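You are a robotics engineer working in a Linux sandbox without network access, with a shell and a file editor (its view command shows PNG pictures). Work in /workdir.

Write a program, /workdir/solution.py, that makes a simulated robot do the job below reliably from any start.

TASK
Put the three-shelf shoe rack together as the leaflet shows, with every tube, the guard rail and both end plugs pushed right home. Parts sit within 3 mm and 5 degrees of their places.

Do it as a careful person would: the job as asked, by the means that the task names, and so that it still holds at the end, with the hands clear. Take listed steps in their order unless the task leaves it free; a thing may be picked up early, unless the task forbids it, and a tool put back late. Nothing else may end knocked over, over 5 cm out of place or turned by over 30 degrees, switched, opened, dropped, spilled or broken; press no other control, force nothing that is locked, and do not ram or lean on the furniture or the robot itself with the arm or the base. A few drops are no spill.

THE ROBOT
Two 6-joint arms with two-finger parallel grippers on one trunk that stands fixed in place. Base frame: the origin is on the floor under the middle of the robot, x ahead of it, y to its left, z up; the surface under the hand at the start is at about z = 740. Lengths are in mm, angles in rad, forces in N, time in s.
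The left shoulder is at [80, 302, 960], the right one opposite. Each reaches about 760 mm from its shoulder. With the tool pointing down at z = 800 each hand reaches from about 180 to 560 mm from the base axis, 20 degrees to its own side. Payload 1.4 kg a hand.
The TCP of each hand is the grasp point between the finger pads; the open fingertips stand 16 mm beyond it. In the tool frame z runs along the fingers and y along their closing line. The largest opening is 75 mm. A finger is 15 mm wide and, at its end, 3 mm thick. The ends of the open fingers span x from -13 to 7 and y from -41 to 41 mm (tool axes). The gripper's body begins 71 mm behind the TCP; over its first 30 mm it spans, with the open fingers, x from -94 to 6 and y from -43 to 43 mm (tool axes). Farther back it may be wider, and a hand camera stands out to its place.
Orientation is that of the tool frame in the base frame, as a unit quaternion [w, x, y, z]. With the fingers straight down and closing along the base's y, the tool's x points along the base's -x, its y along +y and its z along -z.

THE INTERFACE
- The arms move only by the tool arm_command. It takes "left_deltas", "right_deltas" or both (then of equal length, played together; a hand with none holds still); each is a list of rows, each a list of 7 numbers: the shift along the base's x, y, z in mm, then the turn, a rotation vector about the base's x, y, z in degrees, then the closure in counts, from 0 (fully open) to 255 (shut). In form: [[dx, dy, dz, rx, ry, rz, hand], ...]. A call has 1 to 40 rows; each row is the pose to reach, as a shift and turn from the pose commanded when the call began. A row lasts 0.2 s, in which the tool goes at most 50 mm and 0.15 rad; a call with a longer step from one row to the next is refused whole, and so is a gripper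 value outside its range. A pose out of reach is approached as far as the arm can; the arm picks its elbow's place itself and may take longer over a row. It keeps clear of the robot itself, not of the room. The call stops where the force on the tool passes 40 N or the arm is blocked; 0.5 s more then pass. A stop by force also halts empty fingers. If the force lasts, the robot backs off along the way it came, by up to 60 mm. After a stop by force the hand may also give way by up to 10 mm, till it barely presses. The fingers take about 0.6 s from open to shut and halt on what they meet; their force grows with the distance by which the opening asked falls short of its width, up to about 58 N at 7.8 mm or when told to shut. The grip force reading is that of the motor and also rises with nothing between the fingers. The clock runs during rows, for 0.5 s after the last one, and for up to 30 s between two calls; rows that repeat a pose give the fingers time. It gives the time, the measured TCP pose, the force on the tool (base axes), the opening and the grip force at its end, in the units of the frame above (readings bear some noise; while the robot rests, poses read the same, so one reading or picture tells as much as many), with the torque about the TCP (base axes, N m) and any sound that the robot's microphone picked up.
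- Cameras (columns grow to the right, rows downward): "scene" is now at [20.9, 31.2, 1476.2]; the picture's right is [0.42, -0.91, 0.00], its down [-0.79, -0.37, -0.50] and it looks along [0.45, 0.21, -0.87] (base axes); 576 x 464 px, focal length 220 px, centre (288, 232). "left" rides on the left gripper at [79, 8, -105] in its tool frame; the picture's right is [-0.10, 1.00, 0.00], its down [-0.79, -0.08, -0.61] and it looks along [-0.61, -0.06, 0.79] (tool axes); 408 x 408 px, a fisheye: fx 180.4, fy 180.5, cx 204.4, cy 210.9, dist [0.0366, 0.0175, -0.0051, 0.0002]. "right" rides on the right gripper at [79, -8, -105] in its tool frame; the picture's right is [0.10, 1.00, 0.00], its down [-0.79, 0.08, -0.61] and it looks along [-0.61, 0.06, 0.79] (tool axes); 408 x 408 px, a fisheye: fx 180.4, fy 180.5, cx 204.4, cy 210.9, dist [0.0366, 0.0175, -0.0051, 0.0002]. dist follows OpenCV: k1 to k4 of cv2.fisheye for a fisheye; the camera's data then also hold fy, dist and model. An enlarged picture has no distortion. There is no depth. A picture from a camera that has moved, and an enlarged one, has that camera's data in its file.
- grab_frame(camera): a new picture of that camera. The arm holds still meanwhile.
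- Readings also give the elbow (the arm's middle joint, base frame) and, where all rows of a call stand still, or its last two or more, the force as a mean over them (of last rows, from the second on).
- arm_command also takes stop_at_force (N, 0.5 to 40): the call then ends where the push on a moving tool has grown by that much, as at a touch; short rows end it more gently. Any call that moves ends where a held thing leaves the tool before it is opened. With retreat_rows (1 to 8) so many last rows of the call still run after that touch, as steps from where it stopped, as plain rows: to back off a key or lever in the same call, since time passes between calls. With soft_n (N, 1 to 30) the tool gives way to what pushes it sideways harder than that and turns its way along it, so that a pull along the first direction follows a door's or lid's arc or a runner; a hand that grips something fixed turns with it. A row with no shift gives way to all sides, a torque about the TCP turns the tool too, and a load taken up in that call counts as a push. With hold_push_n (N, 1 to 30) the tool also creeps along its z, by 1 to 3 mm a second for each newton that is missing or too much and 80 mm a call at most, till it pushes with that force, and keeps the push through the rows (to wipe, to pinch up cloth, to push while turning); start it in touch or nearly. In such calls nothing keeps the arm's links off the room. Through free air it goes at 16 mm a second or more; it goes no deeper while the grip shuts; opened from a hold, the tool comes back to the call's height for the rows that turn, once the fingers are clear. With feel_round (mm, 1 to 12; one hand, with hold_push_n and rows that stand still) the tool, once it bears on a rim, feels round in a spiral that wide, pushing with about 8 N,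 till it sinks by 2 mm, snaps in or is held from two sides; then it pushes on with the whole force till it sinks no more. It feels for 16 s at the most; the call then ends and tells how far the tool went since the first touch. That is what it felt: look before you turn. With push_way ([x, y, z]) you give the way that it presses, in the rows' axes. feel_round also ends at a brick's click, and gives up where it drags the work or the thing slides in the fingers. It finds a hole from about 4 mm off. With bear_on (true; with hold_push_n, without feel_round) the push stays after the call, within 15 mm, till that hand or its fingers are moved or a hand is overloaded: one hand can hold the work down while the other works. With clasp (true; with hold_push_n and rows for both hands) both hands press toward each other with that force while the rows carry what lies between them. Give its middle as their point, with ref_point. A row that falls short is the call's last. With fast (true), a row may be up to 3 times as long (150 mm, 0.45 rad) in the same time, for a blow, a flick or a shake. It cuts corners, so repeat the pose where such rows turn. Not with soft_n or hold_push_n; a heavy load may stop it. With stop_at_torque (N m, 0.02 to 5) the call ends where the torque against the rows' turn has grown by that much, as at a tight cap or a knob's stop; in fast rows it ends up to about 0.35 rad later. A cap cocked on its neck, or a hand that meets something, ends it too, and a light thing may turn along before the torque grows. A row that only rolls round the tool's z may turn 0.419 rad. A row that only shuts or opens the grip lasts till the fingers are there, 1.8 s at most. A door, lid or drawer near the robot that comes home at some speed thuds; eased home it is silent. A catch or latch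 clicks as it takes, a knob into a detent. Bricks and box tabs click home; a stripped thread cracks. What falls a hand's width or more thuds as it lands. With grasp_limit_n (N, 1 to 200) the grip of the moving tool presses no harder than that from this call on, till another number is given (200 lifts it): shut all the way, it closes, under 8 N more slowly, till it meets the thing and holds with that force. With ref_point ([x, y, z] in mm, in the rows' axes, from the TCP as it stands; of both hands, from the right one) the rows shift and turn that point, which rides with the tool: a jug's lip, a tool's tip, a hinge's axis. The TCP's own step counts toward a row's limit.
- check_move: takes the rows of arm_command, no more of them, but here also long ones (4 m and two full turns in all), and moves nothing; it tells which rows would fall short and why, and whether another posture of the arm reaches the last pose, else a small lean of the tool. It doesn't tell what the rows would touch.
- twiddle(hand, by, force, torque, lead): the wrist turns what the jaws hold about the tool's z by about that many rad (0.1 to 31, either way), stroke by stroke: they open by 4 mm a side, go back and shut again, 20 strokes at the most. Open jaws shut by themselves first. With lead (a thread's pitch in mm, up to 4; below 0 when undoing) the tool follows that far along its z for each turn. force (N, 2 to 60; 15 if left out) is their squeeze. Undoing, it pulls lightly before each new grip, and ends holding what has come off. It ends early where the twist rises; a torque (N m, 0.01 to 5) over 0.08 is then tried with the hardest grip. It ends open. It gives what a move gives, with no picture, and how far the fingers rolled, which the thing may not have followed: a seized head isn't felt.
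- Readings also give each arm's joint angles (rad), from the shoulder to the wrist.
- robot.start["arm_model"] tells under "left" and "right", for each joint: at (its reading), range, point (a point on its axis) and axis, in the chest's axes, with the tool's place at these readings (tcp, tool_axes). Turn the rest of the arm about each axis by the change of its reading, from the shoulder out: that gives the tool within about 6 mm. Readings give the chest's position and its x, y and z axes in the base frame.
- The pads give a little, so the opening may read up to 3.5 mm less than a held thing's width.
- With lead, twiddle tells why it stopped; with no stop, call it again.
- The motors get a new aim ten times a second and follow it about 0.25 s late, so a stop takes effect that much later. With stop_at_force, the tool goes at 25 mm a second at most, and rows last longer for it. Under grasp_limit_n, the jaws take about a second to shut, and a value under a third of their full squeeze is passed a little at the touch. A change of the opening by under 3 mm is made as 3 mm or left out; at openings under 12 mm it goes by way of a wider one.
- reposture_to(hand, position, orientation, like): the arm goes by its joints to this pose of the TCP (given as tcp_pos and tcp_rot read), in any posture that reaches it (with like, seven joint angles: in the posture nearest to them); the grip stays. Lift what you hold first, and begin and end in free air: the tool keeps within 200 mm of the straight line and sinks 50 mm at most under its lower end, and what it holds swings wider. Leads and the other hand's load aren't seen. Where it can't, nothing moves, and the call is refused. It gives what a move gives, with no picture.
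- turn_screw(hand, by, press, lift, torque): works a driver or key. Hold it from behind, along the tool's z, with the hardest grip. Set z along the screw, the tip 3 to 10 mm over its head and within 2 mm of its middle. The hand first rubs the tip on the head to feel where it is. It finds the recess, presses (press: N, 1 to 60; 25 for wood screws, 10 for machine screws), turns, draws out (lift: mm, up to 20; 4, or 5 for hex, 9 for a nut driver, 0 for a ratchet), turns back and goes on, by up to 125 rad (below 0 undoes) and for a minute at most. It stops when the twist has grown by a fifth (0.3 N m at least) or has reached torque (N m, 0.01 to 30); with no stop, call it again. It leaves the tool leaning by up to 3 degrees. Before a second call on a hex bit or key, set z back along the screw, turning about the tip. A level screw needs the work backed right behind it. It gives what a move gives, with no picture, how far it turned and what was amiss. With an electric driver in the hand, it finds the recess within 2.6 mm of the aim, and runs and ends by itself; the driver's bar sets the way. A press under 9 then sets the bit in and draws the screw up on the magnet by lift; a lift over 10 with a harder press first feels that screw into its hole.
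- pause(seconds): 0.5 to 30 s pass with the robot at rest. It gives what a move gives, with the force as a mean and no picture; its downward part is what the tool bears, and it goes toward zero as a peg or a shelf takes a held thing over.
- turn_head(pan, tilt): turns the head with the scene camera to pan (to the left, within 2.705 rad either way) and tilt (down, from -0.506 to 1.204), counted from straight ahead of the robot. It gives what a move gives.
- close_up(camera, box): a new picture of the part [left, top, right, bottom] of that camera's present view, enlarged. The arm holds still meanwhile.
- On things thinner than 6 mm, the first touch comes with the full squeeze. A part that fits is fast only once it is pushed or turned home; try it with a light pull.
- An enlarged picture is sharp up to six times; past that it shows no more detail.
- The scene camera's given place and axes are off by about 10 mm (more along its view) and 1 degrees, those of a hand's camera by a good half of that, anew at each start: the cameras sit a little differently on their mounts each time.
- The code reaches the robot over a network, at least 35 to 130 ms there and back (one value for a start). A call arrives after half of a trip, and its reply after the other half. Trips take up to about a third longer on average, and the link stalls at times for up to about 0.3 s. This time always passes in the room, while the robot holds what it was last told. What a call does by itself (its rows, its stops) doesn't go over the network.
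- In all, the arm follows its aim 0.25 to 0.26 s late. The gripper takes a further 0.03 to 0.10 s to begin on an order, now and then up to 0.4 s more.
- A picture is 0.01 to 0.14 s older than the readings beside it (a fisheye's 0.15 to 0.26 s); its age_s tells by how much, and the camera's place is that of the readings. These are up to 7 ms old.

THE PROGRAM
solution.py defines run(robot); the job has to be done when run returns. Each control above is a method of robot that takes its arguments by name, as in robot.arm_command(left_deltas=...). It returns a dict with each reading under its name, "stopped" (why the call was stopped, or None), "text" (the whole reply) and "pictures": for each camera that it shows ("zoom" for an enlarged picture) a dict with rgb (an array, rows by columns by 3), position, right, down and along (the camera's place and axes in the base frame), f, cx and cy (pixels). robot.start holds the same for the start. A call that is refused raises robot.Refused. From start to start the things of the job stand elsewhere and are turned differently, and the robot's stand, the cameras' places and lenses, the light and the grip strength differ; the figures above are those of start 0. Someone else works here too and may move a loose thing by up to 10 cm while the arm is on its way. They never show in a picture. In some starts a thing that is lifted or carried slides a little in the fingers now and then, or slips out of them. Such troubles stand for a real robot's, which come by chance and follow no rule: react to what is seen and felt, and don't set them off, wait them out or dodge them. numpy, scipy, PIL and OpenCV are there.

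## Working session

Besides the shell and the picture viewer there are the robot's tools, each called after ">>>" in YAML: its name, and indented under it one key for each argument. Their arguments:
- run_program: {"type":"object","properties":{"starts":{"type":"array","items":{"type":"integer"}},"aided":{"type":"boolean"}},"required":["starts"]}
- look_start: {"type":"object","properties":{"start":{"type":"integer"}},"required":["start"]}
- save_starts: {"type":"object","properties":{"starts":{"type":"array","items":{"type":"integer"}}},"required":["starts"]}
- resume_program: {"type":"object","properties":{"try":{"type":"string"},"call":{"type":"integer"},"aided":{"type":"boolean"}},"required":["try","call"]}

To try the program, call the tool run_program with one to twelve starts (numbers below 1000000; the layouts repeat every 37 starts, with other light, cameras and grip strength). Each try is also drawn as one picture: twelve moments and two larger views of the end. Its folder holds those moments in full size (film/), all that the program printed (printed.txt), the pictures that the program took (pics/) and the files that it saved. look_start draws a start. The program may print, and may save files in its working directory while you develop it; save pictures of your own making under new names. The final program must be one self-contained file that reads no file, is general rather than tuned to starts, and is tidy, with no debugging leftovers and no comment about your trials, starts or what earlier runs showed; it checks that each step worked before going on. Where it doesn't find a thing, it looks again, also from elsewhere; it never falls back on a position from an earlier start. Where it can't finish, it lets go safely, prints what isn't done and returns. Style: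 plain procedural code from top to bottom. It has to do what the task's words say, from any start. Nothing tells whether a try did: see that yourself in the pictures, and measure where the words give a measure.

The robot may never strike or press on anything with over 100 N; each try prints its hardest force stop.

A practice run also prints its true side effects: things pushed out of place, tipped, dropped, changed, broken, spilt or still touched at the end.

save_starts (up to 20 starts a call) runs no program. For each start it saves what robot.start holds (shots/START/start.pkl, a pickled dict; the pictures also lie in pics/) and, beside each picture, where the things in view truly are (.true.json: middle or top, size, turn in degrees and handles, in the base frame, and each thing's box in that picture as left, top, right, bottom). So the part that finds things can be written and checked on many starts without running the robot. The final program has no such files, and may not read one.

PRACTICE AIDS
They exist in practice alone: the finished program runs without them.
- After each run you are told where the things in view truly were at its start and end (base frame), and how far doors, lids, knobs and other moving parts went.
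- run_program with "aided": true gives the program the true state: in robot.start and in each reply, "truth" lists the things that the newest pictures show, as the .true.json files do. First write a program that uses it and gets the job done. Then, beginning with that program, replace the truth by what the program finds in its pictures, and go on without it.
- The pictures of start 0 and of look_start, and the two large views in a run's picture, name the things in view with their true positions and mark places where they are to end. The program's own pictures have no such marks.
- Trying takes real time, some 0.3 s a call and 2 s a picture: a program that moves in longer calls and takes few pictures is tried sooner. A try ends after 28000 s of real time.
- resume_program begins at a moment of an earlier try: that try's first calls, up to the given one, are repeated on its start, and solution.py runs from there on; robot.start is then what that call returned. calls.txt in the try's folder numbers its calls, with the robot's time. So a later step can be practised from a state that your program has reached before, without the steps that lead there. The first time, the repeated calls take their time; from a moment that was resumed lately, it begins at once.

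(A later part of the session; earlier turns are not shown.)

```bash
cd /workdir && sed -n 620,1193p src/steps.py
```

```text
    if far_sleeve_shows(hover, reach('left', tool_for('left', hover))) < 0.7 and worth > 0:
        travel('left', tool_for('left', shown))
        see_held_panel()
    travel('left', tool_for('left', hover))


def slide_panel_on(near, far):
    """Thread the held panel's sleeves over two tubes, the near one first."""
    level_pose = panel_between(near, far)
    tilted = about(near, level_pose[:3, 1] * -0.03) @ level_pose
    for _ in range(3):
        bring_panel_to(shift(z=PANEL_HOVER) @ level_pose)
        see_held_panel(near)
        tip = put(S['left']['held']['pose'], NEAR_SLEEVE + SLEEVE_DOWN)
        line('left', tool_for('left', shift(z=6) @ tilted), 8)
        e = settle('left', tool_for('left', shift(z=4) @ tilted), tip, within=(0.6, 2))
        note('panel above', e, put(held_at('left'), FAR_SLEEVE + SLEEVE_DOWN) - far)  # DEV
        for depth, pose in ((6, tilted), (25, level_pose)):
            line('left', tool_for('left', shift(z=-depth) @ pose), 3, touch=True)
            note('panel down', depth, put(held_at('left'), NEAR_SLEEVE + SLEEVE_DOWN) - near, put(held_at('left'), FAR_SLEEVE + SLEEVE_DOWN) - far)  # DEV
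        if put(held_at('left'), [NEAR_SLEEVE + SLEEVE_DOWN, FAR_SLEEVE + SLEEVE_DOWN])[:, 2].max() < near[2] - 15:
            return
        line('left', tool_for('left', shift(z=PANEL_HOVER) @ level_pose), 8)
    raise Failed('a panel does not go over its tubes')


def panel_seat(level, end):
    return panel_between(*[socket(level, k) for k in end_sockets(level, end)])


def see_wall(level, end):
    """Pose of the panel at one end of a shelf, and for each sleeve whether it is right down round its tube."""
    T, skip = panel_seat(level, end), list(S['boxes'])
    picture = close_view('scene', put(T, [NEAR_SLEEVE, FAR_SLEEVE, NEAR_SLEEVE + SLEEVE_DOWN]), 25)
    belief = dict(T=T, cov=carried(spread([0.7, 0.7, 3], [0.3, 0.3, 2.5]), shift(HALF_WIDTH)))
    see_end(belief, picture, NEAR_SLEEVE + SLEEVE_DOWN, -UP, SLEEVE_RADIUS, skip)
    down = belief['T'][2, 3] < T[2, 3] + 4.5
    see_sides(belief, picture, 0.8 * NEAR_SLEEVE, 0.88 * FAR_SLEEVE, 1.5, skip, 0.7)
    rims = []
    for top in put(T, [NEAR_SLEEVE, FAR_SLEEVE]):
        front = flat(*top, np.arctan2(*(S['scene'][:3, 3] - top)[1::-1]))
        rims.append(blueness(picture, put(front, grid(5.5, 7.5, -3.5, 3.5, 1, 0.5))))
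    note('  rims', np.array(rims))  # DEV
    told('wall', belief, T, NEAR_SLEEVE, FAR_SLEEVE)  # DEV
    return belief['T'], [down and rim > 0.25 for rim in rims]


def lift_panel(T, G, skip):
    """Take the panel at T by its near sleeve and lift it off what it stands on."""
    grip('left', T, T @ G, T @ G @ SLEEVE_APPROACH, 22, SLEEVE_WIDTH, lambda: rod_is_there(T @ shift(*NEAR_SLEEVE), SLEEVE_RADIUS, skip))
    take_up('left', T, PANEL_LOAD)
    line('left', shift(z=35) @ T @ G, 10)
    rise('left', TUBE_LENGTH - SOCKET_DEPTH + PANEL_HOVER - 35, 25)


def tube_tops(level, end):
    """The tops of the near and the far tube at one end of a shelf."""
    seen = [(see_post(level, k)[0], post_top(level, k)[:3, 3]) for k in end_sockets(level, end)]
    return [planned if top is None else top for top, planned in seen]


def place_panel(level, end):
    near, far = tube_tops(level, end)
    if not S['left']['held']:
        n, G = plan_panel(panel_seat(level, end))
        lift_panel(see_standing_panel(n), G, named('panel'))
        del S['panels'][n]
    for _ in range(3):
        map_things()
        G = inv(S['left']['held']['pose'])
        slide_panel_on(near, far)
        line('left', tool_for('left', shift(z=-3) @ panel_seat(level, end)), 15, touch=True)
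        note('panel seated', (put(held_at('left'), [NEAR_SLEEVE, FAR_SLEEVE]) - put(panel_seat(level, end), [NEAR_SLEEVE, FAR_SLEEVE])).ravel())  # DEV
        let_go('left', 26)
        S['walls'].append((level, end))
        map_things()
        back_off('left')
        park('left')
        see_rack()
        T, sleeves_down = see_wall(level, end)
        if all(sleeves_down):
            return
        note('MISHAP panel is not down', sleeves_down)  # DEV
        near, far = tube_tops(level, end)
        S['walls'].remove((level, end))
        lift_panel(T, G, named('wall') + named('post'))
    raise Failed('a panel does not go over both its tubes')


def place_panels(level):
    for end in ends_from_right(level):
        if (level, end) not in S['walls']:
            place_panel(level, end)


# ---------------------------------------------------------------- the upper shelves

def see_loose_shelf(n):
    """Bring a loose shelf's pose up to date. Says how far it has moved."""
    old = S['loose'][n]
    new = find_shelf_near(old)
    S['loose'][n] = new
    map_things()
    return np.linalg.norm(put(new, SOCKETS) - put(old, SOCKETS), axis=1).max()


def see_held_shelf(hand, rough=False):
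    T = see_shelf(held_at(hand), spread(12, 3), rough)
    if T is None and not rough:
        return see_held_shelf(hand, True)
    if T is not None:
        note('held shelf', twist(inv(held_at(hand)) @ T) * [1, 1, 1, 57.3, 57.3, 57.3])  # DEV
        seen_held(hand, T)
    return T is not None


def shelf_seat(level):
    return shift(z=PITCH) @ S['rack'][level - 1]


def corner_misses(T, target):
    return put(T, SOCKETS) - put(target, SOCKETS)


def lift_shelf(hand, G):
    """Take the next loose shelf by an end bar and lift it off the table."""
    T = S['loose'][0]
    grip(hand, T, T @ G, shift(z=40) @ T @ G, 28, BAR_WIDTH, lambda: see_loose_shelf(0) < 3)
    del S['loose'][0]
    take_up(hand, T, SHELF_LOAD)
    line(hand, tool_for(hand, shift(z=3) @ T), 2)
    line(hand, tool_for(hand, shift(z=60) @ T), 12)
    see_held_shelf(hand, True)


def fetch_shelf(grips, rate_placing):
    """Lift the next loose shelf with the right hand and pass it to the left one, on the same end bar."""
    T, side = S['loose'][0], np.sign(S['rack'][0][0, 1])
    end = min((-1, 1), key=lambda end: np.linalg.norm(put(T, [end * HALF_LENGTH, 0, 0]) - S['right']['point'][0]))
    givings = [G for G in (bar_grip(end, side, 72, 70), bar_grip(end, side, 70, 76))
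               if ease('right', [T @ G, shift(z=120) @ T @ G], 28, skip=[('loose', 0)]) > -0.1]
    if not givings:
        raise Failed('neither hand can take the shelf')
    takings = [easiest([(cost, G) for cost, G in grips if G[0, 3] * end > 0 and side * G[1, 3] == along], rate_placing, 0)[0] for along in (-70, -60)]
    giving, plan = plan_hand_over(givings, [(G, shift(y=-10 * side, z=35) @ G) for G in takings if G is not None], SHELF_LOAD, 28)
    lift_shelf('right', giving)
    hand_over(*plan, 28, BAR_WIDTH, see_held_shelf, shift(z=RIM_Z - TABLE_Z))


def lower_shelf(level):
    """Set the held shelf on the four tubes below it, so that every corner goes down."""
    seat = shelf_seat(level)
    above = shift(z=SOCKET_DEPTH + 6) @ seat
    for _ in range(3):
        for _ in range(5):
            see_held_shelf('left')
            misses = corner_misses(held_at('left'), above)
            note('shelf misses', misses.T.ravel())  # DEV
            if np.abs(misses[:, :2]).max() < 1.5 and np.abs(misses[:, 2]).max() < 3:
                break
            line('left', tool_for('left', above), min(8, 0.5 + np.abs(misses).max() / 3))
        line('left', tool_for('left', shift(z=8) @ seat), 2.5, touch=True)
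        S['left']['held']['weight'] = 0
        line('left', tool_for('left', shift(z=-6) @ seat), 2.5, touch=True)
        see_held_shelf('left')
        misses = corner_misses(held_at('left'), seat)
        note('shelf down', misses.T.ravel())  # DEV
        if misses[:, 2].max() < 10:
            return
        line('left', tool_for('left', shift(z=15) @ above), 4)
    raise Failed('a shelf does not go onto its tubes')


def take_shelf(hover, seat):
    if not S['loose']:
        raise Failed('a shelf is not to be found')
    see_loose_shelf(0)
    T = S['loose'][0]
    grips = [(abs(along + 30) / 400 + abs(pitch - 40) / 300, bar_grip(end, np.sign(seat[0, 1]), along, pitch)) for end in (-1, 1)
             for along in range(-70, 40, 10) for pitch in range(15, 66, 3) if (along + 106) * np.tan(np.radians(pitch)) > 17]

    def rate_placing(G, least):
        return ease('left', [hover @ G, seat @ G], 28, least=least)

    def rate_direct(G, least):
        return min(rate_placing(G, least), ease('left', [T @ G, shift(z=60) @ T @ G], 28, skip=[('loose', 0), 'table'], least=least))

    G, worth = easiest(grips, rate_direct, -0.3)
    if G is not None: note('shelf grip', twist(G), np.degrees(np.arcsin(-G[2, 2])), worth)  # DEV
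    if G is None:
        fetch_shelf(grips, rate_placing)
    else:
        lift_shelf('left', G)


def seat_shelf(level):
    """Check that every corner of a shelf is right down on its tube, and press on one that is not."""
    for _ in range(4):
        park('left')
        T = see_shelf(S['rack'][level], spread(10, 2))
        if T is None:
            raise Failed('a shelf is not where it was put')
        heights = corner_misses(T, S['rack'][level])[:, 2]
        note('shelf sits', corner_misses(T, S['rack'][level]).T.ravel())  # DEV
        if heights.max() < 2.5:
            return
        press_on(put(T, SOCKETS[heights.argmax()]), 15)
    raise Failed('a shelf does not go right down')


def place_shelf(level):
    if len(S['rack']) == level:
        seat = shelf_seat(level)
        hover = shift(z=SOCKET_DEPTH + 30) @ seat
        if not S['left']['held']:
            take_shelf(hover, seat)
        travel('left', tool_for('left', hover), 22)
        lower_shelf(level)
        let_go('left', 28)
        S['rack'].append(seat)
        map_things()
        draw_away('left', 35 * UP - 20 * where('left')[:3, 2], 12)
    seat_shelf(level)


# ---------------------------------------------------------------- the guard rail

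RAIL_LOAD = 0.6, np.array([0, 0, -10.0]), np.array([[x, 0, 0, 8.0] for x in range(-200, 201, 20)]
                                                   + [[end * HALF_LENGTH, 0, z, 8] for end in (-1, 1) for z in range(-70, 0, 15)])
RAIL_TIPS = np.array([[-HALF_LENGTH, 0, -RAIL_HEIGHT], [HALF_LENGTH, 0, -RAIL_HEIGHT]])


def see_rail(belief, lowest, skip):
    """Work the rail's bar, and its legs down to `lowest` under it, into a belief. Gives the picture of each leg that was seen."""
    pictures = [None, None]
    for n in (1, 0):
        tip, top = RAIL_TIPS[n], RAIL_TIPS[n] * [1, 1, 0]
        picture = close_view('scene', put(belief['T'], [top, tip - 15 * UP, 0.5 * top]), 25)
        see_sides(belief, picture, 0.45 * top, 0.85 * top, TUBE_RADIUS, skip)
        if see_sides(belief, picture, top - 30 * UP, top - (lowest - 2) * UP, TUBE_RADIUS, skip):
            pictures[n] = picture
            if lowest == RAIL_HEIGHT:
                see_end(belief, picture, tip, -UP, TUBE_RADIUS, skip, plain=True)
    return pictures


def see_held_rail(hand):
    belief = held_belief(hand, 2.5, 1.5)
    T = belief['T']  # DEV
    pictures = see_rail(belief, RAIL_HEIGHT, named('rack'))
    told('held rail', belief, T, *RAIL_TIPS)  # DEV
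    seen_held(hand, belief['T'])
    return pictures


def far_sockets():
    return np.array([socket(2, end_sockets(2, end)[1]) for end in ends_from_right(2)])


def rail_seat(mouths):
    return flat(*mouths.mean(0) + (RAIL_HEIGHT - SOCKET_DEPTH) * UP, np.arctan2(*(mouths[1] - mouths[0])[1::-1]))


def insert_rail():
    mouths, taken = far_sockets(), S['left']['held']
    for _ in range(4):
        for _ in range(5):
            S['left']['held'] = taken
            for mouth, picture in zip(mouths, see_held_rail('left')):
                seen, score = find_ring(picture, picture['from'], mouth, 5, *SOCKET_MOUTH[:3]) if picture else (mouth, 0)
                note('  mouth', seen - mouth, score)  # DEV
                mouth[:] = seen if score > SOCKET_MOUTH[3] else mouth
            seat = rail_seat(mouths)
            above = shift(z=SOCKET_DEPTH + 8) @ seat
            misses = put(held_at('left'), RAIL_TIPS) - put(above, RAIL_TIPS)
            note('rail misses', misses.ravel())  # DEV
            if np.abs(misses[:, :2]).max() < 1.5 and np.abs(misses[:, 2]).max() < 3.5:
                break
            line('left', tool_for('left', above), min(8, 0.5 + np.abs(misses).max() / 3))
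        line('left', tool_for('left', shift(z=4) @ seat), 2.5, touch=True)
        depths = (mouths - put(held_at('left'), RAIL_TIPS))[:, 2]
        note('rail half', (put(held_at('left'), RAIL_TIPS) - mouths).ravel())  # DEV
        if depths.min() > 3:
            line('left', tool_for('left', shift(z=-8) @ seat), 4, touch=True)
            press('left', -5 * UP, hold=2)
            note('rail down', (put(held_at('left'), RAIL_TIPS) - mouths).ravel())  # DEV
            return
        line('left', tool_for('left', shift(z=6) @ above), 5)
    raise Failed('the rail does not go into its sockets')


def see_standing_rail():
    """Bring the pose of the rail on the board up to date. Says how far it has moved."""
    old = S['rail']
    belief = dict(T=old, cov=spread([12, 3, 1], [1.5, 0.1, 1]))
    seen = see_rail(belief, RAIL_HEIGHT - 20, ['rail'])
    told('rail stands', belief, old)  # DEV
    if not any(seen):
        raise Failed('the rail is not to be seen')
    S['rail'] = belief['T']
    map_things()
    return np.linalg.norm(S['rail'][:3, 3] - old[:3, 3])


def take_rail(hover, seat):
    """Lift the rail with the right hand and pass it to the left one, which takes the middle of its bar."""
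    if S['rail'] is None:
        raise Failed('the rail is not to be found')
    see_standing_rail()
    T = S['rail']
    grips = [(abs(pitch - 10) / 300 + beyond / 100, tool(np.zeros(3), -90, pitch, 90) @ shift(z=-beyond)) for pitch in (0, 5, 10, 15) for beyond in (0, 5)]
    taking, worth = easiest(grips, lambda G, least: ease('left', [hover @ G, seat @ G], 26, least=least))
    picks = [(along / 600 + abs(pitch - 60) / 300, tool([-along, 0, 0], 0, pitch)) for along in range(110, 171, 15) for pitch in range(40, 91, 10)]
    giving, w2 = easiest(picks, lambda G, least: ease('right', [T @ G, shift(z=100) @ T @ G], 26, skip=['rail'], least=least))
    note('rail grips', twist(taking), worth, giving[:3, 3], np.degrees(np.arcsin(-giving[2, 2])), w2)  # DEV
    giving, plan = plan_hand_over([giving], [(taking, taking @ shift(z=-45))], RAIL_LOAD, 26)
    grip('right', T, T @ giving, shift(z=40) @ T @ giving, 26, TUBE_WIDTH, lambda: see_standing_rail() < 5)
    S['rail'] = None
    take_up('right', T, RAIL_LOAD)
    line('right', tool_for('right', shift(z=35) @ T), 8)
    rise('right', 70, 20)
    hand_over(*plan, 26, TUBE_WIDTH, see_held_rail, rigid(turn([np.pi / 2, 0, 0]), 16 * UP))


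def guard_heights():
    """How far the bar of the rail on the rack is above its seat, at either end."""
    seat, heights = rail_seat(far_sockets()), []
    for top in RAIL_TIPS * [1, 1, 0]:
        belief = dict(T=seat, cov=spread([0.1, 0.5, 6], [1, 1, 0.1]))
        if not see_sides(belief, close_view('scene', put(seat, [top, 0.45 * top]), 30), 0.45 * top, 0.85 * top, TUBE_RADIUS, list(S['boxes']), 0.5):
            S['guard'] = None
            raise Failed('the rail does not stand on the rack')
        told('guard', belief, seat, 0.65 * top)  # DEV
        heights.append(put(belief['T'], 0.65 * top)[2] - seat[2, 3])
    return np.array(heights)


def place_rail():
    see_rack()
    if S['guard'] is None:
        seat = rail_seat(far_sockets())
        hover = shift(z=SOCKET_DEPTH + 16) @ seat
        if not S['left']['held']:
            take_rail(hover, seat)
        travel('left', tool_for('left', hover), 25)
        insert_rail()
        line('left', shift(z=0.5) @ where('left'), 5, touch=True)
        let_go('left', 26)
        S['guard'] = seat
        map_things()
        back_off('left')
    for _ in range(4):
        park('left')
        see_rack()
        heights = guard_heights()
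        if heights.max() < 2:
            return
        note('MISHAP rail is not down', heights)  # DEV
        press_on(put(S['guard'], [0.3 * RAIL_TIPS[heights.argmax(), 0], 0, heights.mean() + TUBE_RADIUS]), 8)
    raise Failed('the rail does not go right down')


# ---------------------------------------------------------------- the plugs

PLUG_LOAD = 0.05, np.zeros(3), np.array([[0, 0, -8, 8.0], [0, 0, -20, 5]])
PLUG_TIP = np.array([0, 0, -PLUG_LENGTH])
PLUG_STEM = PLUG_LENGTH - PLUG_HEAD
PLUG_WIDTH = (12.5, 15.6)


def plug_seating(mouth, pitch, least=-9.0):
    """Best tool pose that seats a plug, held at this pitch, in the socket at `mouth`, and its worth."""
    out, view = bearing('left', mouth), np.degrees(np.arctan2(*(mouth - S['scene'][:3, 3])[1::-1]))
    places = [(abs(yaw) / 300 + max(0, 30 - abs(out + yaw - view)) / 100, corner_at(mouth + 2 * UP, out + yaw, pitch)) for yaw in range(-48, 49, 12)]
    return easiest(places, lambda G, least: ease('left', [G, shift(z=PLUG_STEM + 14) @ G], 28, skip=named('rack'), least=least), least)


def plan_plug(T, mouth):
    """Tool pose that grips the plug at T by its head, so that it can be seated at `mouth`."""
    plans = {}

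    def rate(pitch, least):
        picks = [(abs(yaw) / 400, corner_at(T[:3, 3] - (PLUG_HEAD - 2) * UP, bearing('left', T[:3, 3]) + yaw, pitch)) for yaw in range(-75, 76, 15)]
        plans[pitch], picking = easiest(picks, lambda G, least: ease('left', [G, shift(z=30) @ G], 28, skip=['board'], least=least), least)
        place, placing = plug_seating(mouth, pitch, least)
        return -9 if plans[pitch] is None or place is None else min(picking, placing)

    pitch, worth = easiest([(abs(pitch - 48) / 300, pitch) for pitch in range(33, 76, 3)], rate, -0.3)
    if pitch is None:
        raise Failed('no plug can be brought to a socket')
    note('plan plug', pitch, worth)  # DEV
    return plans[pitch]


def see_standing_plug(T):
    belief = dict(T=T, cov=spread([2.5, 2.5, 0.01], 0.01))
    seen = see_plug(belief, close_view('scene', [T[:3, 3]], 25), list(S['boxes']))
    told('plug', belief, T)  # DEV
    return belief['T'] if seen else T


def plug_is_there(T):
    """Check a standing plug with the hand's camera, and let the arm learn from it."""
    picture = close_view('left', put(T, [[0, 0, 0], PLUG_TIP]), 16)
    belief = dict(T=T, cov=spread(2.7, 0.01))
    there = see_plug(belief, picture, ['board'])
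    if there:
        learn_point('left', picture, put(T, -PLUG_HEAD * UP), put(belief['T'], -PLUG_HEAD * UP))
    told('there', belief, T)  # DEV
    return there


def see_plug_over(mouth):
    """Measure the held plug against a socket, with the hand's camera and the scene camera."""
    top = held_at('left')[:3, 3]
    near, far = close_view('left', [mouth - 3 * UP, top], 14), close_view('scene', [mouth, top], 16)
    sight_mouth('left', near, mouth, SOCKET_MOUTH)
    belief = held_belief('left', [1.5, 1, 2], [0.5, 3, 0.5])
    T = belief['T']  # DEV
    see_plug_tip(belief, near)
    see_end(belief, near, -PLUG_HEAD * UP, -UP, PLUG_RADIUS, named('rack'))
    add_arm_doubt(belief, 'left')
    see_plug_tip(belief, far)
    told('held plug', belief, T, PLUG_TIP)  # DEV
    seen_held('left', belief['T'])
    held_truth('plug', [0, 0, -12.5])  # DEV


def insert_plug(mouth):
    for offset in ((0, 0), (0, 0), (2, 0), (-2, 0), (0, 2), (0, -2)):
        see_plug_over(mouth)
        tip = put(S['left']['held']['pose'], PLUG_TIP)
        at_mouth = shift(*mouth + [*offset, 0] - put(where('left'), tip)) @ where('left')
        line('left', shift(z=7) @ at_mouth, 5)
        e = settle('left', shift(z=5) @ at_mouth, tip)
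        line('left', shift(z=-PLUG_STEM - 4) @ at_mouth, 3, touch=True)
        way = put(where('left'), tip) - mouth
        note('insert', e, way)  # DEV
        if way[2] < -4 and np.hypot(*way[:2]) < 5.5:
            return
        line('left', shift(z=14 - way[2]) @ where('left'), 6)
        line('left', shift(z=14) @ at_mouth, 6)
    raise Failed('a plug does not go into its socket')


def take_plug(mouth):
    if not S['plugs']:
        raise Failed('a plug is not to be found')
    n = int(np.argmin([misses_at(T) for T in S['plugs']]))
    T = see_standing_plug(S['plugs'][n])
    G = plan_plug(T, mouth)
    grip('left', T, G, shift(z=30) @ G, 28, PLUG_WIDTH, lambda: plug_is_there(T))
    del S['plugs'][n]
    take_up('left', T, PLUG_LOAD)
    line('left', shift(z=30) @ where('left'), 8)


def plug_height(mouth):
    """How far the plug in a socket is above its seat, or None if none shows there."""
    T = shift(*mouth + PLUG_HEAD * UP)
    picture = close_view('scene', [mouth, T[:3, 3]], 22)
    belief = dict(T=T, cov=spread([0.7, 0.7, 4], 0.01))
    seen = see_plug(belief, picture, list(S['boxes']))
    head, sleeve = sample(picture, put(picture['from'], mouth + np.multiply.outer([[3, 5, 7, 9], [-14, -18, -22, -26]], UP)))[0].max(2)
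    note('  dark', head, sleeve)  # DEV
    told('cap', belief, T)  # DEV
    return belief['T'][2, 3] - T[2, 3] if seen and np.median(head) < 0.6 * np.median(sleeve) else None


def place_plug(end):
    k = end_sockets(2, end)[0]
    if not S['left']['held']:
        take_plug(socket(2, k))
    place, _ = plug_seating(socket(2, k), np.degrees(np.arcsin(-S['left']['held']['pose'][2, 2])))
    travel('left', shift(z=PLUG_STEM + 14) @ place)
    insert_plug(socket(2, k))
    line('left', shift(z=0.5) @ where('left'), 5, touch=True)
    let_go('left', 28)
    line('left', shift(z=25) @ place, 8)
    height = 0
    for force in (10, 15, 22):
        press_on(socket(2, k) + (PLUG_HEAD + height) * UP, force)
        park('left')
        see_rack()
        height = plug_height(socket(2, k))
        if height is None:
            break
        if height < 2:
            return S['caps'].append(end)
    raise Failed('a plug does not sit in its socket')


def place_plugs():
    S['plugs'] = find_plugs(board_pictures(), S['board'], 2 - len(S['caps']) - in_hand(PLUG_LOAD))
    for end in ends_from_right(2):
        if end not in S['caps']:
            place_plug(end)


# ---------------------------------------------------------------- the whole job

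def clear_hands():
    """Take both hands out of the way, opening an empty one that is close to something."""
    for hand in ('right', 'left'):
        arm = S[hand]
        if hand == 'right' and arm['held']:
            put_down(hand)
        if not arm['held'] and clearance(hand, arm['q'], arm['gap']) < 25 or not arm['held'] and arm['closure'] == 255:
            fingers(hand, 30)
            back_off(hand, 50)
        park(hand)


def find_loose_shelves():
    """Look for the shelves that are neither in the rack nor in a hand."""
    count = 3 - len(S['rack']) - in_hand(SHELF_LOAD)
    if count:
        guesses = [T for T in search_print(whole_view('scene'), RIM_Z) if off_rack(T[:3, 3])]
        found = [see_shelf_on(T, RIM_Z, rough=True) for T in guesses[:count]]
        S['loose'] = sorted((levelled(T) for T in found if T is not None), key=lambda T: -T[1, 3])


def take_stock():
    """After a mishap, look anew where everything is."""
    clear_hands()
    see_rack()
    level = len(S['rack']) - 1
    find_loose_shelves()
    if level < 2:
        count_posts(level)
        look_at_board()
    elif S['guard'] is None and not in_hand(RAIL_LOAD):
        S['rail'] = find_bar(board_pictures(), (S['board'][0] - 100, S['board'][1] + 10), np.mean(S['board'][2:]) - 13)
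    map_things()


def carry_out(step, *arguments):
    """Work at a step of the leaflet, taking stock after every mishap."""
    for attempt in range(6):
        try:
            if attempt:
                take_stock()
            return step(*arguments)
        except Failed as mishap:
            note('MISHAP', mishap)  # DEV
            last = mishap
    raise last


def run(robot):
    S.update(robot=robot, lenses=robot.start['pictures'], boxes={}, chance=np.random.default_rng(0))
    for hand in ('left', 'right'):
        start_arm(hand)
    steps = [('the base shelf', bring_base_near),
             ('the lower tubes', place_tubes, 0), ('the lower panels', place_panels, 0), ('the middle shelf', place_shelf, 1),
             ('the upper tubes', place_tubes, 1), ('the upper panels', place_panels, 1), ('the top shelf', place_shelf, 2),
             ('the guard rail', place_rail), ('the end plugs', place_plugs)]
    try:
        get_ready()
        check('ready')  # DEV
        while steps:
            carry_out(*steps[0][1:])
            check(steps[0][0].split(' ', 1)[1].replace(' ', '_'))  # DEV
            del steps[0]
        print('The rack is put together.')
    except Failed as mishap:
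        print(f"Stopped, as {mishap}. Not done: {', '.join(step[0] for step in steps)}.")
    for hand in ('left', 'right'):
        try:
            if S[hand]['held']:
                put_down(hand)
            park(hand)
        except Failed as mishap:
            print(f'The {hand} hand stays where it is, as {mishap}.')
```

```bash
cd /workdir && cat src/parts.py; cat tmp/ed.py
```

```text
# ---------------------------------------------------------------- rods
# Tubes, sleeves, the rail and the plugs are seen by their outlines. An outline
# mark is (picture, point of the part, pixel where it shows, normal of the edge in
# mm per pixel). A belief is a part's pose and its covariance, in the part's axes.

def edge_strength(colours, along):
    """Colour gradients of a sampled strip, across (columns) and along it, after smoothing along it."""
    smooth = cv2.GaussianBlur(np.sqrt(colours + 8), (0, 0), sigmaX=0.7, sigmaY=along)
    return np.gradient(smooth, axis=1), np.gradient(smooth, axis=0)


def nearness(k):
    """Weights for k steps to either side of where a thing is expected."""
    return 1 - 0.3 * np.linspace(-1, 1, 2 * k + 1) ** 2


def rod_sides(picture, T, A, B, radius, reach, tilt=None, slack=0.05):
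    """Marks on both sides of a rod whose axis runs from A to B in the frame T (camera-from-part), and a score."""
    A, B, eye_at = np.array(A, float), np.array(B, float), inv(T)[:3, 3]
    side = unit(np.cross(B - A, A - eye_at))
    spacing = max(0.6 * np.linalg.norm((A + B) / 2 - eye_at) / picture['f'], reach / 70)
    k, w = int(reach / spacing), radius / spacing
    m = int((reach if tilt is None else tilt) / spacing) + 1
    n = k + m + int(w) + 4
    colours, inside = sample(picture, put(T, np.linspace(A, B, 96)[:, None] + np.arange(-n, n + 1)[:, None] * spacing * side))
    rows = np.flatnonzero(inside[:, n])
    if len(rows) < 30:
        return [], 0.0
    across, along = (np.linalg.norm(g, axis=2)[rows] for g in edge_strength(colours, 0.8))
    along *= spacing / (np.linalg.norm(B - A) / 95)
    strength = (np.log1p(across / 0.05) * across ** 2 / (across ** 2 + 6 * along ** 2 + 1e-6) * inside[rows]).astype(np.float32)
    size = strength.shape[::-1]
    profile = np.array([cv2.warpAffine(strength, np.float32([[1, 2 * s / size[1], -s], [0, 1, 0]]), size,
                                       flags=cv2.INTER_LINEAR | cv2.WARP_INVERSE_MAP).mean(0) for s in range(-m - 2, m + 3)])
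    ridge = (profile - cv2.GaussianBlur(profile, (0, 0), sigmaX=4, sigmaY=0.1) * 0.5).clip(0)
    loose = max(1, int(round(slack * w)))
    best = cv2.dilate(ridge, np.ones((3, 2 * loose + 1), np.uint8))
    columns = np.arange(n - k, n + k + 1)
    pair = np.sqrt(best[2:-2, columns - int(round(w))] * best[2:-2, columns + int(round(w))])
    j, i = np.unravel_index((pair * nearness(m)[:, None] * nearness(k)).argmax(), pair.shape)
    ends = A + (B - A) * rows[[0, -1], None] / 95
    marks = []
    for sign in (-1, 1):
        column = columns[i] + sign * int(round(w))
        u = peak(np.pad(profile[j:j + 5, column - loose - 1:column + loose + 2], 1, 'edge') - 1e-3 * np.pad(np.zeros((5, 2 * loose + 3)), 1, constant_values=1))[0]
        offset, slope = u[0] + column - loose - 2 - n, u[1] + j - m - 3
        seen = pixels(picture, put(T, ends + np.outer(offset + slope * np.array([-1, 1]), side) * spacing))
        normal = unit((seen[1] - seen[0])[::-1] * [1, -1])
        size = (pixels(picture, put(T, ends + side)) - pixels(picture, put(T, ends))) @ normal
        marks += [(picture, end + sign * radius * side, pixel, normal / s) for end, pixel, s in zip(ends, seen, size)]
    return marks, pair[j, i]


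def rod_end(picture, T, end, outward, radius, reach, plain):
    """Mark on the outline of a rod's flat end, and a score. A plain rod ends at the first clear edge."""
    end, outward, eye_at = np.array(end, float), unit(outward), inv(T)[:3, 3]
    view = unit(end - eye_at)
    side = unit(np.cross(outward, view))
    bulge = np.cross(outward, side) * np.copysign(1, view @ outward)
    spacing = 0.6 * np.linalg.norm(end - eye_at) / picture['f'] / np.linalg.norm(np.cross(outward, view))
    angles = np.arcsin(np.linspace(-0.75, 0.75, 15))
    arc = end + radius * (np.outer(np.sin(angles), side) + np.outer(np.cos(angles), bulge))
    k = int(reach / spacing) + 1
    colours, inside = sample(picture, put(T, arc[:, None] + np.arange(-k, k + 1)[:, None] * spacing * outward))
    profile = (np.log1p(np.linalg.norm(edge_strength(colours, 0.5)[0], axis=2) / 0.05) * inside).mean(0)
    if plain:
        clear = (profile[:-1] > 1.35) & (np.diff(profile) < 0)
        profile[clear.argmax() + 2:] *= 1 - clear.any()
    u, score = peak(np.outer([0.5, 1, 0.5], profile * nearness(k)))
    seen = pixels(picture, put(T, arc[7] + np.outer([u[0] - k, u[0] - k + 1], outward) * spacing))
    return [(picture, arc[7], seen[0], unit(seen[1] - seen[0]) * put(T, end)[2] / picture['f'] * abs(put(T, view + eye_at)[2]))], score


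def take_marks(belief, marks, tolerance=0.3):
    """Work marks into a belief, unless they are at odds with it."""
    T, prior = belief['T'], belief['cov']
    x, information, left = fit(lambda x: np.array([(pixels(picture, put(picture['from'] @ T @ nudge(x), point)) - seen) @ normal
                                                   for picture, point, seen, normal in marks]), prior, tolerance)
    surprise = x @ np.linalg.solve(prior, x) + left @ left / tolerance ** 2
    DEV['marks'].append((DEV['n'], [(m[0].get('n'), m[2]) for m in marks]))  # DEV
    DEV['last'] = f'{surprise:.0f}'  # DEV
    if surprise > 20:
        return False
    belief.update(T=T @ nudge(x), cov=np.linalg.inv(information + np.linalg.inv(prior)))
    return True


def point_doubt(belief, point):
    """Covariance of a point of the part, in the part's axes."""
    J = np.c_[np.eye(3), np.cross(np.eye(3), point).T]
    return J @ belief['cov'] @ J.T


def unhidden(picture, points, skip):
    """Which points of the table frame are hidden neither by things nor by an arm."""
    towards = inv(picture['from'])[:3, 3] - points
    length = np.minimum(np.linalg.norm(towards, axis=1, keepdims=True) - 25, 400)
    along = points[:, None] + (towards / np.linalg.norm(towards, axis=1, keepdims=True) * length)[:, None] * np.linspace(0.04, 1, 60)[:, None]
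    free = distances(along.reshape(-1, 3))[[name not in skip and name != 'board' for name in S['boxes']]].min(0, initial=99) > 1
    for hand in {'left', 'right'} - {picture['eye']}:
        centres, radii = balls(hand, S[hand]['q'], S[hand]['gap'], None)
        free &= (np.linalg.norm(along.reshape(-1, 1, 3) - centres, axis=2) > radii + 3).all(1)
    return free.reshape(len(points), -1).all(1)


def see_sides(belief, picture, A, B, radius, skip=(), tolerance=0.3):
    points = np.linspace(A, B, 16)
    points = points[unhidden(picture, put(belief['T'], points), skip)] if picture else points[:0]
    if len(points) < 5:
        return False
    T, A, B = picture['from'] @ belief['T'], points[0], points[-1]
    side = unit(np.cross(B - A, A - inv(T)[:3, 3]))
    reach = 1.5 + 3 * np.sqrt(max(side @ point_doubt(belief, p) @ side for p in (A, B)))
    lever = np.cross((B - A) / 2, side)
    marks, score = rod_sides(picture, T, A, B, radius, reach, 0.7 + 3 * np.sqrt(lever @ belief['cov'][3:, 3:] @ lever))
    DEV['last'] = '-'  # DEV
    used = score > 0.7 and take_marks(belief, marks, tolerance)
    DEV['sees'].append(f"{picture['eye']} sides {score:.1f} s{DEV['last']}{'' if used else ' NO'}")  # DEV
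    return used


def see_end(belief, picture, end, outward, radius, skip=(), plain=False):
    if not picture or not unhidden(picture, put(belief['T'], [end + 5 * np.asarray(outward)]), skip)[0]:
        return False
    T = picture['from'] @ belief['T']
    view = unit(end - inv(T)[:3, 3])
    normal = (outward - view * (view @ outward)) / (1 - (view @ outward) ** 2)
    marks, score = rod_end(picture, T, end, outward, radius, 1.5 + 3 * np.sqrt(normal @ point_doubt(belief, end) @ normal), plain)
    DEV['last'] = '-'  # DEV
    used = score > 1.0 and take_marks(belief, marks)
    DEV['sees'].append(f"{picture['eye']} end {score:.1f} s{DEV['last']}{'' if used else ' NO'}")  # DEV
    return used


def see_mouth(belief, picture, centre, kind, skip=()):
    """Work a round opening that faces up the part's z into a belief."""
    if not picture or not unhidden(picture, put(belief['T'], [centre + 3 * UP]), skip)[0]:
        return False
    radius, wall, outer, least = kind
    T = picture['from'] @ belief['T']
    view = unit(centre - inv(T)[:3, 3])
    onto = (np.eye(3) - np.outer(view, UP) / view[2])[:2]
    reach = 2 + 3 * np.sqrt(np.linalg.eigvalsh(onto @ point_doubt(belief, centre) @ onto.T).max())
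    seen, score = find_ring(picture, T, centre, min(reach, 40), radius, wall, outer)
    marks = [(picture, np.array(centre, float), pixels(picture, put(T, seen)), normal * put(T, seen)[2] / picture['f']) for normal in np.eye(2)]
    DEV['last'] = '-'  # DEV
    used = score > least and take_marks(belief, marks)
    DEV['sees'].append(f"{picture['eye']} mouth {score:.2f} s{DEV['last']}{'' if used else ' NO'}")  # DEV
    return used


def see_cloth_edge(belief, picture, A, B, radius):
    """Work into a belief the outline of the sleeve from A to B, beyond which no printed cloth shows."""
    T, middle = picture['from'] @ belief['T'], (A + B) / 2
    side = unit(np.cross(B - A, A - inv(T)[:3, 3]))
    side *= np.sign(side[0])
    offsets = np.arange(-24, 52, 0.25)
    colours, inside = sample(picture, put(T, np.linspace(A, B, 80)[:, None] + offsets[:, None] * side))
    cloth = np.r_[0, np.cumsum((vivid(colours) & inside).mean(0))]
    before, after = (cloth[10:-30] - cloth[:-40]) / 10, (cloth[40:] - cloth[10:-30]) / 30
    scores = (before - 2 * after) * (inside.mean(0)[39:] > 0.5)
    u = pixels(picture, put(T, middle + np.outer(offsets[scores.argmax() + 10] + np.array([0, 1]), side)))
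    DEV['last'] = '-'  # DEV
    used = scores.max() > 0.4 and take_marks(belief, [(picture, middle + radius * side, u[0], (u[1] - u[0]) / np.sum((u[1] - u[0]) ** 2))], 0.8)
    DEV['sees'].append(f"edge {scores.max():.2f} {offsets[scores.argmax() + 10] - radius:.1f} s{DEV['last']}{'' if used else ' NO'}")  # DEV
    return used


def carried(cov, X):
    """A pose covariance in the axes of one frame, as it is in the frame X (given in the first)."""
    R, p = inv(X)[:3, :3], inv(X)[:3, 3]
    A = np.block([[R, np.cross(p, R.T).T], [np.zeros((3, 3)), R]])
    return A @ cov @ A.T


def held_belief(hand, mm, degrees):
    """Belief about the held part, which may have shifted and turned in the fingers by so much (tool axes)."""
    return dict(T=held_at(hand), cov=carried(spread(mm, degrees), S[hand]['held']['pose']))


def add_arm_doubt(belief, hand):
    """Widen a belief that rests on a hand's camera by how well that camera's place is known."""
    H = camera_slopes(hand)
    belief['cov'] = belief['cov'] + carried(3 * H @ S[hand]['cov'] @ H.T, eye(hand) @ belief['T'])


def sight_mouth(hand, picture, point, kind):
    """Let the arm learn from an opening whose place is known."""
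    seen, score = find_ring(picture, picture['from'], point, 7, *kind[:3]) if picture else (point, 0)
    DEV['sees'].append(f"sight {score:.2f} {seen - point}")  # DEV
    if score > kind[3]:
        learn_point(hand, picture, point, seen)
    return score > kind[3]


def openings(picture, z, radius, wall, outer, least):
    """Dark round openings that lie level at height z, as (place, score), best first."""
    height, width = picture['rgb'].shape[:2]
    plane = picture['from'] @ shift(z=z)
    corners = on_plane(picture, plane, np.array([[0, 0], [width, 0], [0, height], [width, height]], float))
    centre, reach = (corners.min(0) + corners.max(0)) / 2, min(np.ptp(corners, axis=0).max() / 2, 300)
    scores = ring_scores(picture, plane, centre, reach, radius, wall, 0.8, outer)
    best = np.argwhere((scores == cv2.dilate(scores, np.ones((11, 11), np.uint8))) & (scores > least))
    found = [(centre + [*(u[::-1] - len(scores) // 2) * 0.8, z], scores[tuple(u)]) for u in best]
    return sorted(found, key=lambda f: -f[1])


def blueness(picture, P):
    """Share of some points of the table frame that show the blue of the cloth."""
    colours, inside = sample(picture, put(picture['from'], np.reshape(P, (1, -1, 3))))
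    return np.mean(inside & (colours[..., 2] + 4 > 1.45 * (colours[..., 0] + 4)))


def distinct(found, apart):
    """The best of every cluster of (place, score, ...), best first."""
    kept = []
    for one in sorted(found, key=lambda f: -f[1]):
        if all(np.linalg.norm(one[0] - other[0]) > apart for other in kept):
            kept.append(one)
    return kept


# ---------------------------------------------------------------- the loose parts
# A tube's frame lies at its top. A panel's lies in the middle of its upper edge
# and the rail's in the middle of its bar, with x along them. All have z up.

BOARD_Z = 751.0
TUBE_LENGTH, TUBE_RADIUS = 165.0, 5.0
PANEL_HEIGHT, SLEEVE_RADIUS = 122.0, 8.0
RAIL_HEIGHT = 75.5
PLUG_TOP, PLUG_RADIUS, PLUG_HEAD, PLUG_LENGTH = 778.0, 8.0, 11.0, 25.0
# Round openings: radius and width of the rim, weight of its outer edge, least score.
SOCKET_MOUTH, TUBE_MOUTH, SLEEVE_MOUTH = (6.8, 1.9, 0.25, 0.6), (5.4, 2.4, 0, 0.7), (7.0, 2.2, 0.15, 0.5)


def tube_score(picture, top, opening):
    """How well a dark opening, a shaft below it and that shaft's plain colour make a standing tube."""
    T = picture['from'] @ shift(*top)
    neck = rod_sides(picture, T, [0, 0, -8], [0, 0, -30], TUBE_RADIUS, 1.5, 0.6)[1]
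    shaft = rod_sides(picture, T, [0, 0, -8], [0, 0, -135], TUBE_RADIUS, 4, 3.5)[1]
    colours = sample(picture, put(T, np.linspace([0, 0, -10], [0, 0, -130], 60)[None]))[0]
    busy = np.linalg.norm(np.diff(np.sqrt(colours[0] + 8), axis=0), axis=1).mean()
    return opening + 0.25 * min(neck, shaft, 1.4) - 0.5 * busy - blueness(picture, top + grid(-2, 2, -2, 2, 2))


def find_tubes(pictures, count, allowed):
    found = [(top, tube_score(picture, top, score)) for picture in pictures
             for top, score in openings(picture, BOARD_Z + TUBE_LENGTH, *TUBE_MOUTH)[:30] if allowed(top)]
    found = distinct(found, 25)
    note('tubes', np.array([f[1] for f in found[:count + 2]]))  # DEV
    return [shift(*top) for top, score in found[:count] if score > 1.03]


def find_panels(pictures, count):
    mouths = distinct([(p, score, picture) for picture in pictures
                       for p, score in openings(picture, BOARD_Z + PANEL_HEIGHT, *SLEEVE_MOUTH)
                       if blueness(picture, p + grid(-4, 4, -4, 4, 2)) > 0.8], 12)
    found = []
    for (near, _, _), (far, _, _) in itertools.permutations(mouths[:14], 2):
        if abs(np.linalg.norm(far - near) - 2 * HALF_WIDTH) < 7 and far[1] > near[1]:
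            edge = np.linspace(near, far, 60)[4:-4]
            score = max(blueness(p, edge) * rod_sides(p, p['from'], edge[0], edge[-1], 1.5, 1.5, 1.0)[1] for p in pictures)
            found.append(((near + far) / 2, score, np.arctan2(*(far - near)[1::-1])))
    note('panels', np.array([f[1] for f in distinct(found, 10)[:count + 2]]))  # DEV
    return [flat(*middle, yaw) for middle, score, yaw in distinct(found, 10)[:count] if score > 1.0]


def find_bar(pictures, x_range, y):
    """Rough pose of the rail's bar where it passes y; its place along itself is not found here."""
    found = []
    for picture in pictures:
        for x in np.arange(*x_range, 20):
            T = flat(x, y, BOARD_Z + RAIL_HEIGHT + 2, np.pi / 2)
            marks, score = rod_sides(picture, picture['from'] @ T, [-150, 0, 0], [150, 0, 0], TUBE_RADIUS, 12, 12)
            if marks and marks[1][1][0] - marks[0][1][0] > 150:
                belief = dict(T=T, cov=spread([0.01, 20, 0.01], [0.01, 0.01, 5]))
                take_marks(belief, marks)
                T = belief['T']
                found.append((score * (1 - blueness(picture, put(T, grid(-100, 100, -3, 3, 3)))) ** 2, T))
    score, T = max(found, key=lambda f: f[0], default=(0, None))
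    note('bar', score, None if T is None else twist(T))  # DEV
    return T if score > 1.0 else None


def blackness(picture, centre):
    """How much darker and greyer than the wood round it a plug's head at this place would be."""
    ring = np.array([[np.cos(a), np.sin(a), 0] for a in np.arange(16) * np.pi / 8])
    colours = np.log(sample(picture, put(picture['from'], centre + np.array([3 * ring, 6 * ring, 14 * ring])))[0] + 10)
    warmth = 1.5 * colours[..., 0] - colours[..., 2]
    return np.median(warmth[2]) - np.median(warmth[:2])


def find_plugs(pictures, bounds, count):
    x0, x1, y0, y1 = bounds
    found = distinct([(p, score + blackness(picture, p)) for picture in pictures
                      for p, score in openings(picture, PLUG_TOP - 7, 11.0, 4.5, 0, 0.6)[:40] if x0 < p[0] < x1 and y0 < p[1] < y1], 20)
    note('plugs', np.array([[*f[0][:2], f[1]] for f in found[:count + 2]]).ravel())  # DEV
    return [shift(*p + 7 * UP) for p, score in found[:count] if score > 1.5]


def see_plug(belief, picture, skip):
    """Work the outline of a plug's head into a belief."""
    seen = see_sides(belief, picture, -2 * UP, (1 - PLUG_HEAD) * UP, PLUG_RADIUS, skip)
    return see_end(belief, picture, -PLUG_HEAD * UP, -UP, PLUG_RADIUS, skip) and seen


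def see_plug_tip(belief, picture):
    """Work the rounded dark tip of a plug's stem into a belief."""
    if not picture:
        return False
    T, centre = picture['from'] @ belief['T'], (4 - PLUG_LENGTH) * UP
    view = unit(centre - inv(T)[:3, 3])
    side = unit(np.cross(UP, view))
    across = rigid(np.c_[np.cross(side, view), side, view], centre)
    reach = 2 + 3 * np.sqrt(np.linalg.eigvalsh(across[:3, :2].T @ point_doubt(belief, centre) @ across[:3, :2]).max())
    seen, score = find_ring(picture, T @ across, np.zeros(3), reach, 5.5, 1.1, 0, 0.66)
    marks = [(picture, centre, pixels(picture, put(T @ across, seen)), normal * put(T, centre)[2] / picture['f']) for normal in np.eye(2)]
    DEV['last'] = '-'  # DEV
    used = score > 0.6 and take_marks(belief, marks, 0.4)
    DEV['sees'].append(f"{picture['eye']} tip {score:.2f} {seen[:2]} s{DEV['last']}{'' if used else ' NO'}")  # DEV
    return used
import re
def sub(path, old, new, count=1):
    path='/workdir/src/'+path+'.py'
    s=open(path).read()
    assert s.count(old)>=1, (path, old[:60])
    assert count!=1 or s.count(old)==1, (path, 'many', old[:60])
    open(path,'w').write(s.replace(old,new))
def swap(path, name, new):
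    path='/workdir/src/'+path+'.py'
    L=open(path).read().split('\n')
    i=[k for k,l in enumerate(L) if l.startswith('def '+name+'(')]
    assert len(i)==1, name
    i=i[0]; j=i+1
    while j<len(L) and (not L[j] or L[j][0]==' '): j+=1
    tail=L[j:]
    body=new.strip('\n').split('\n')+(['',''] if tail else ['']) if new.strip() else []
    open(path,'w').write('\n'.join(L[:i]+body+tail))
```

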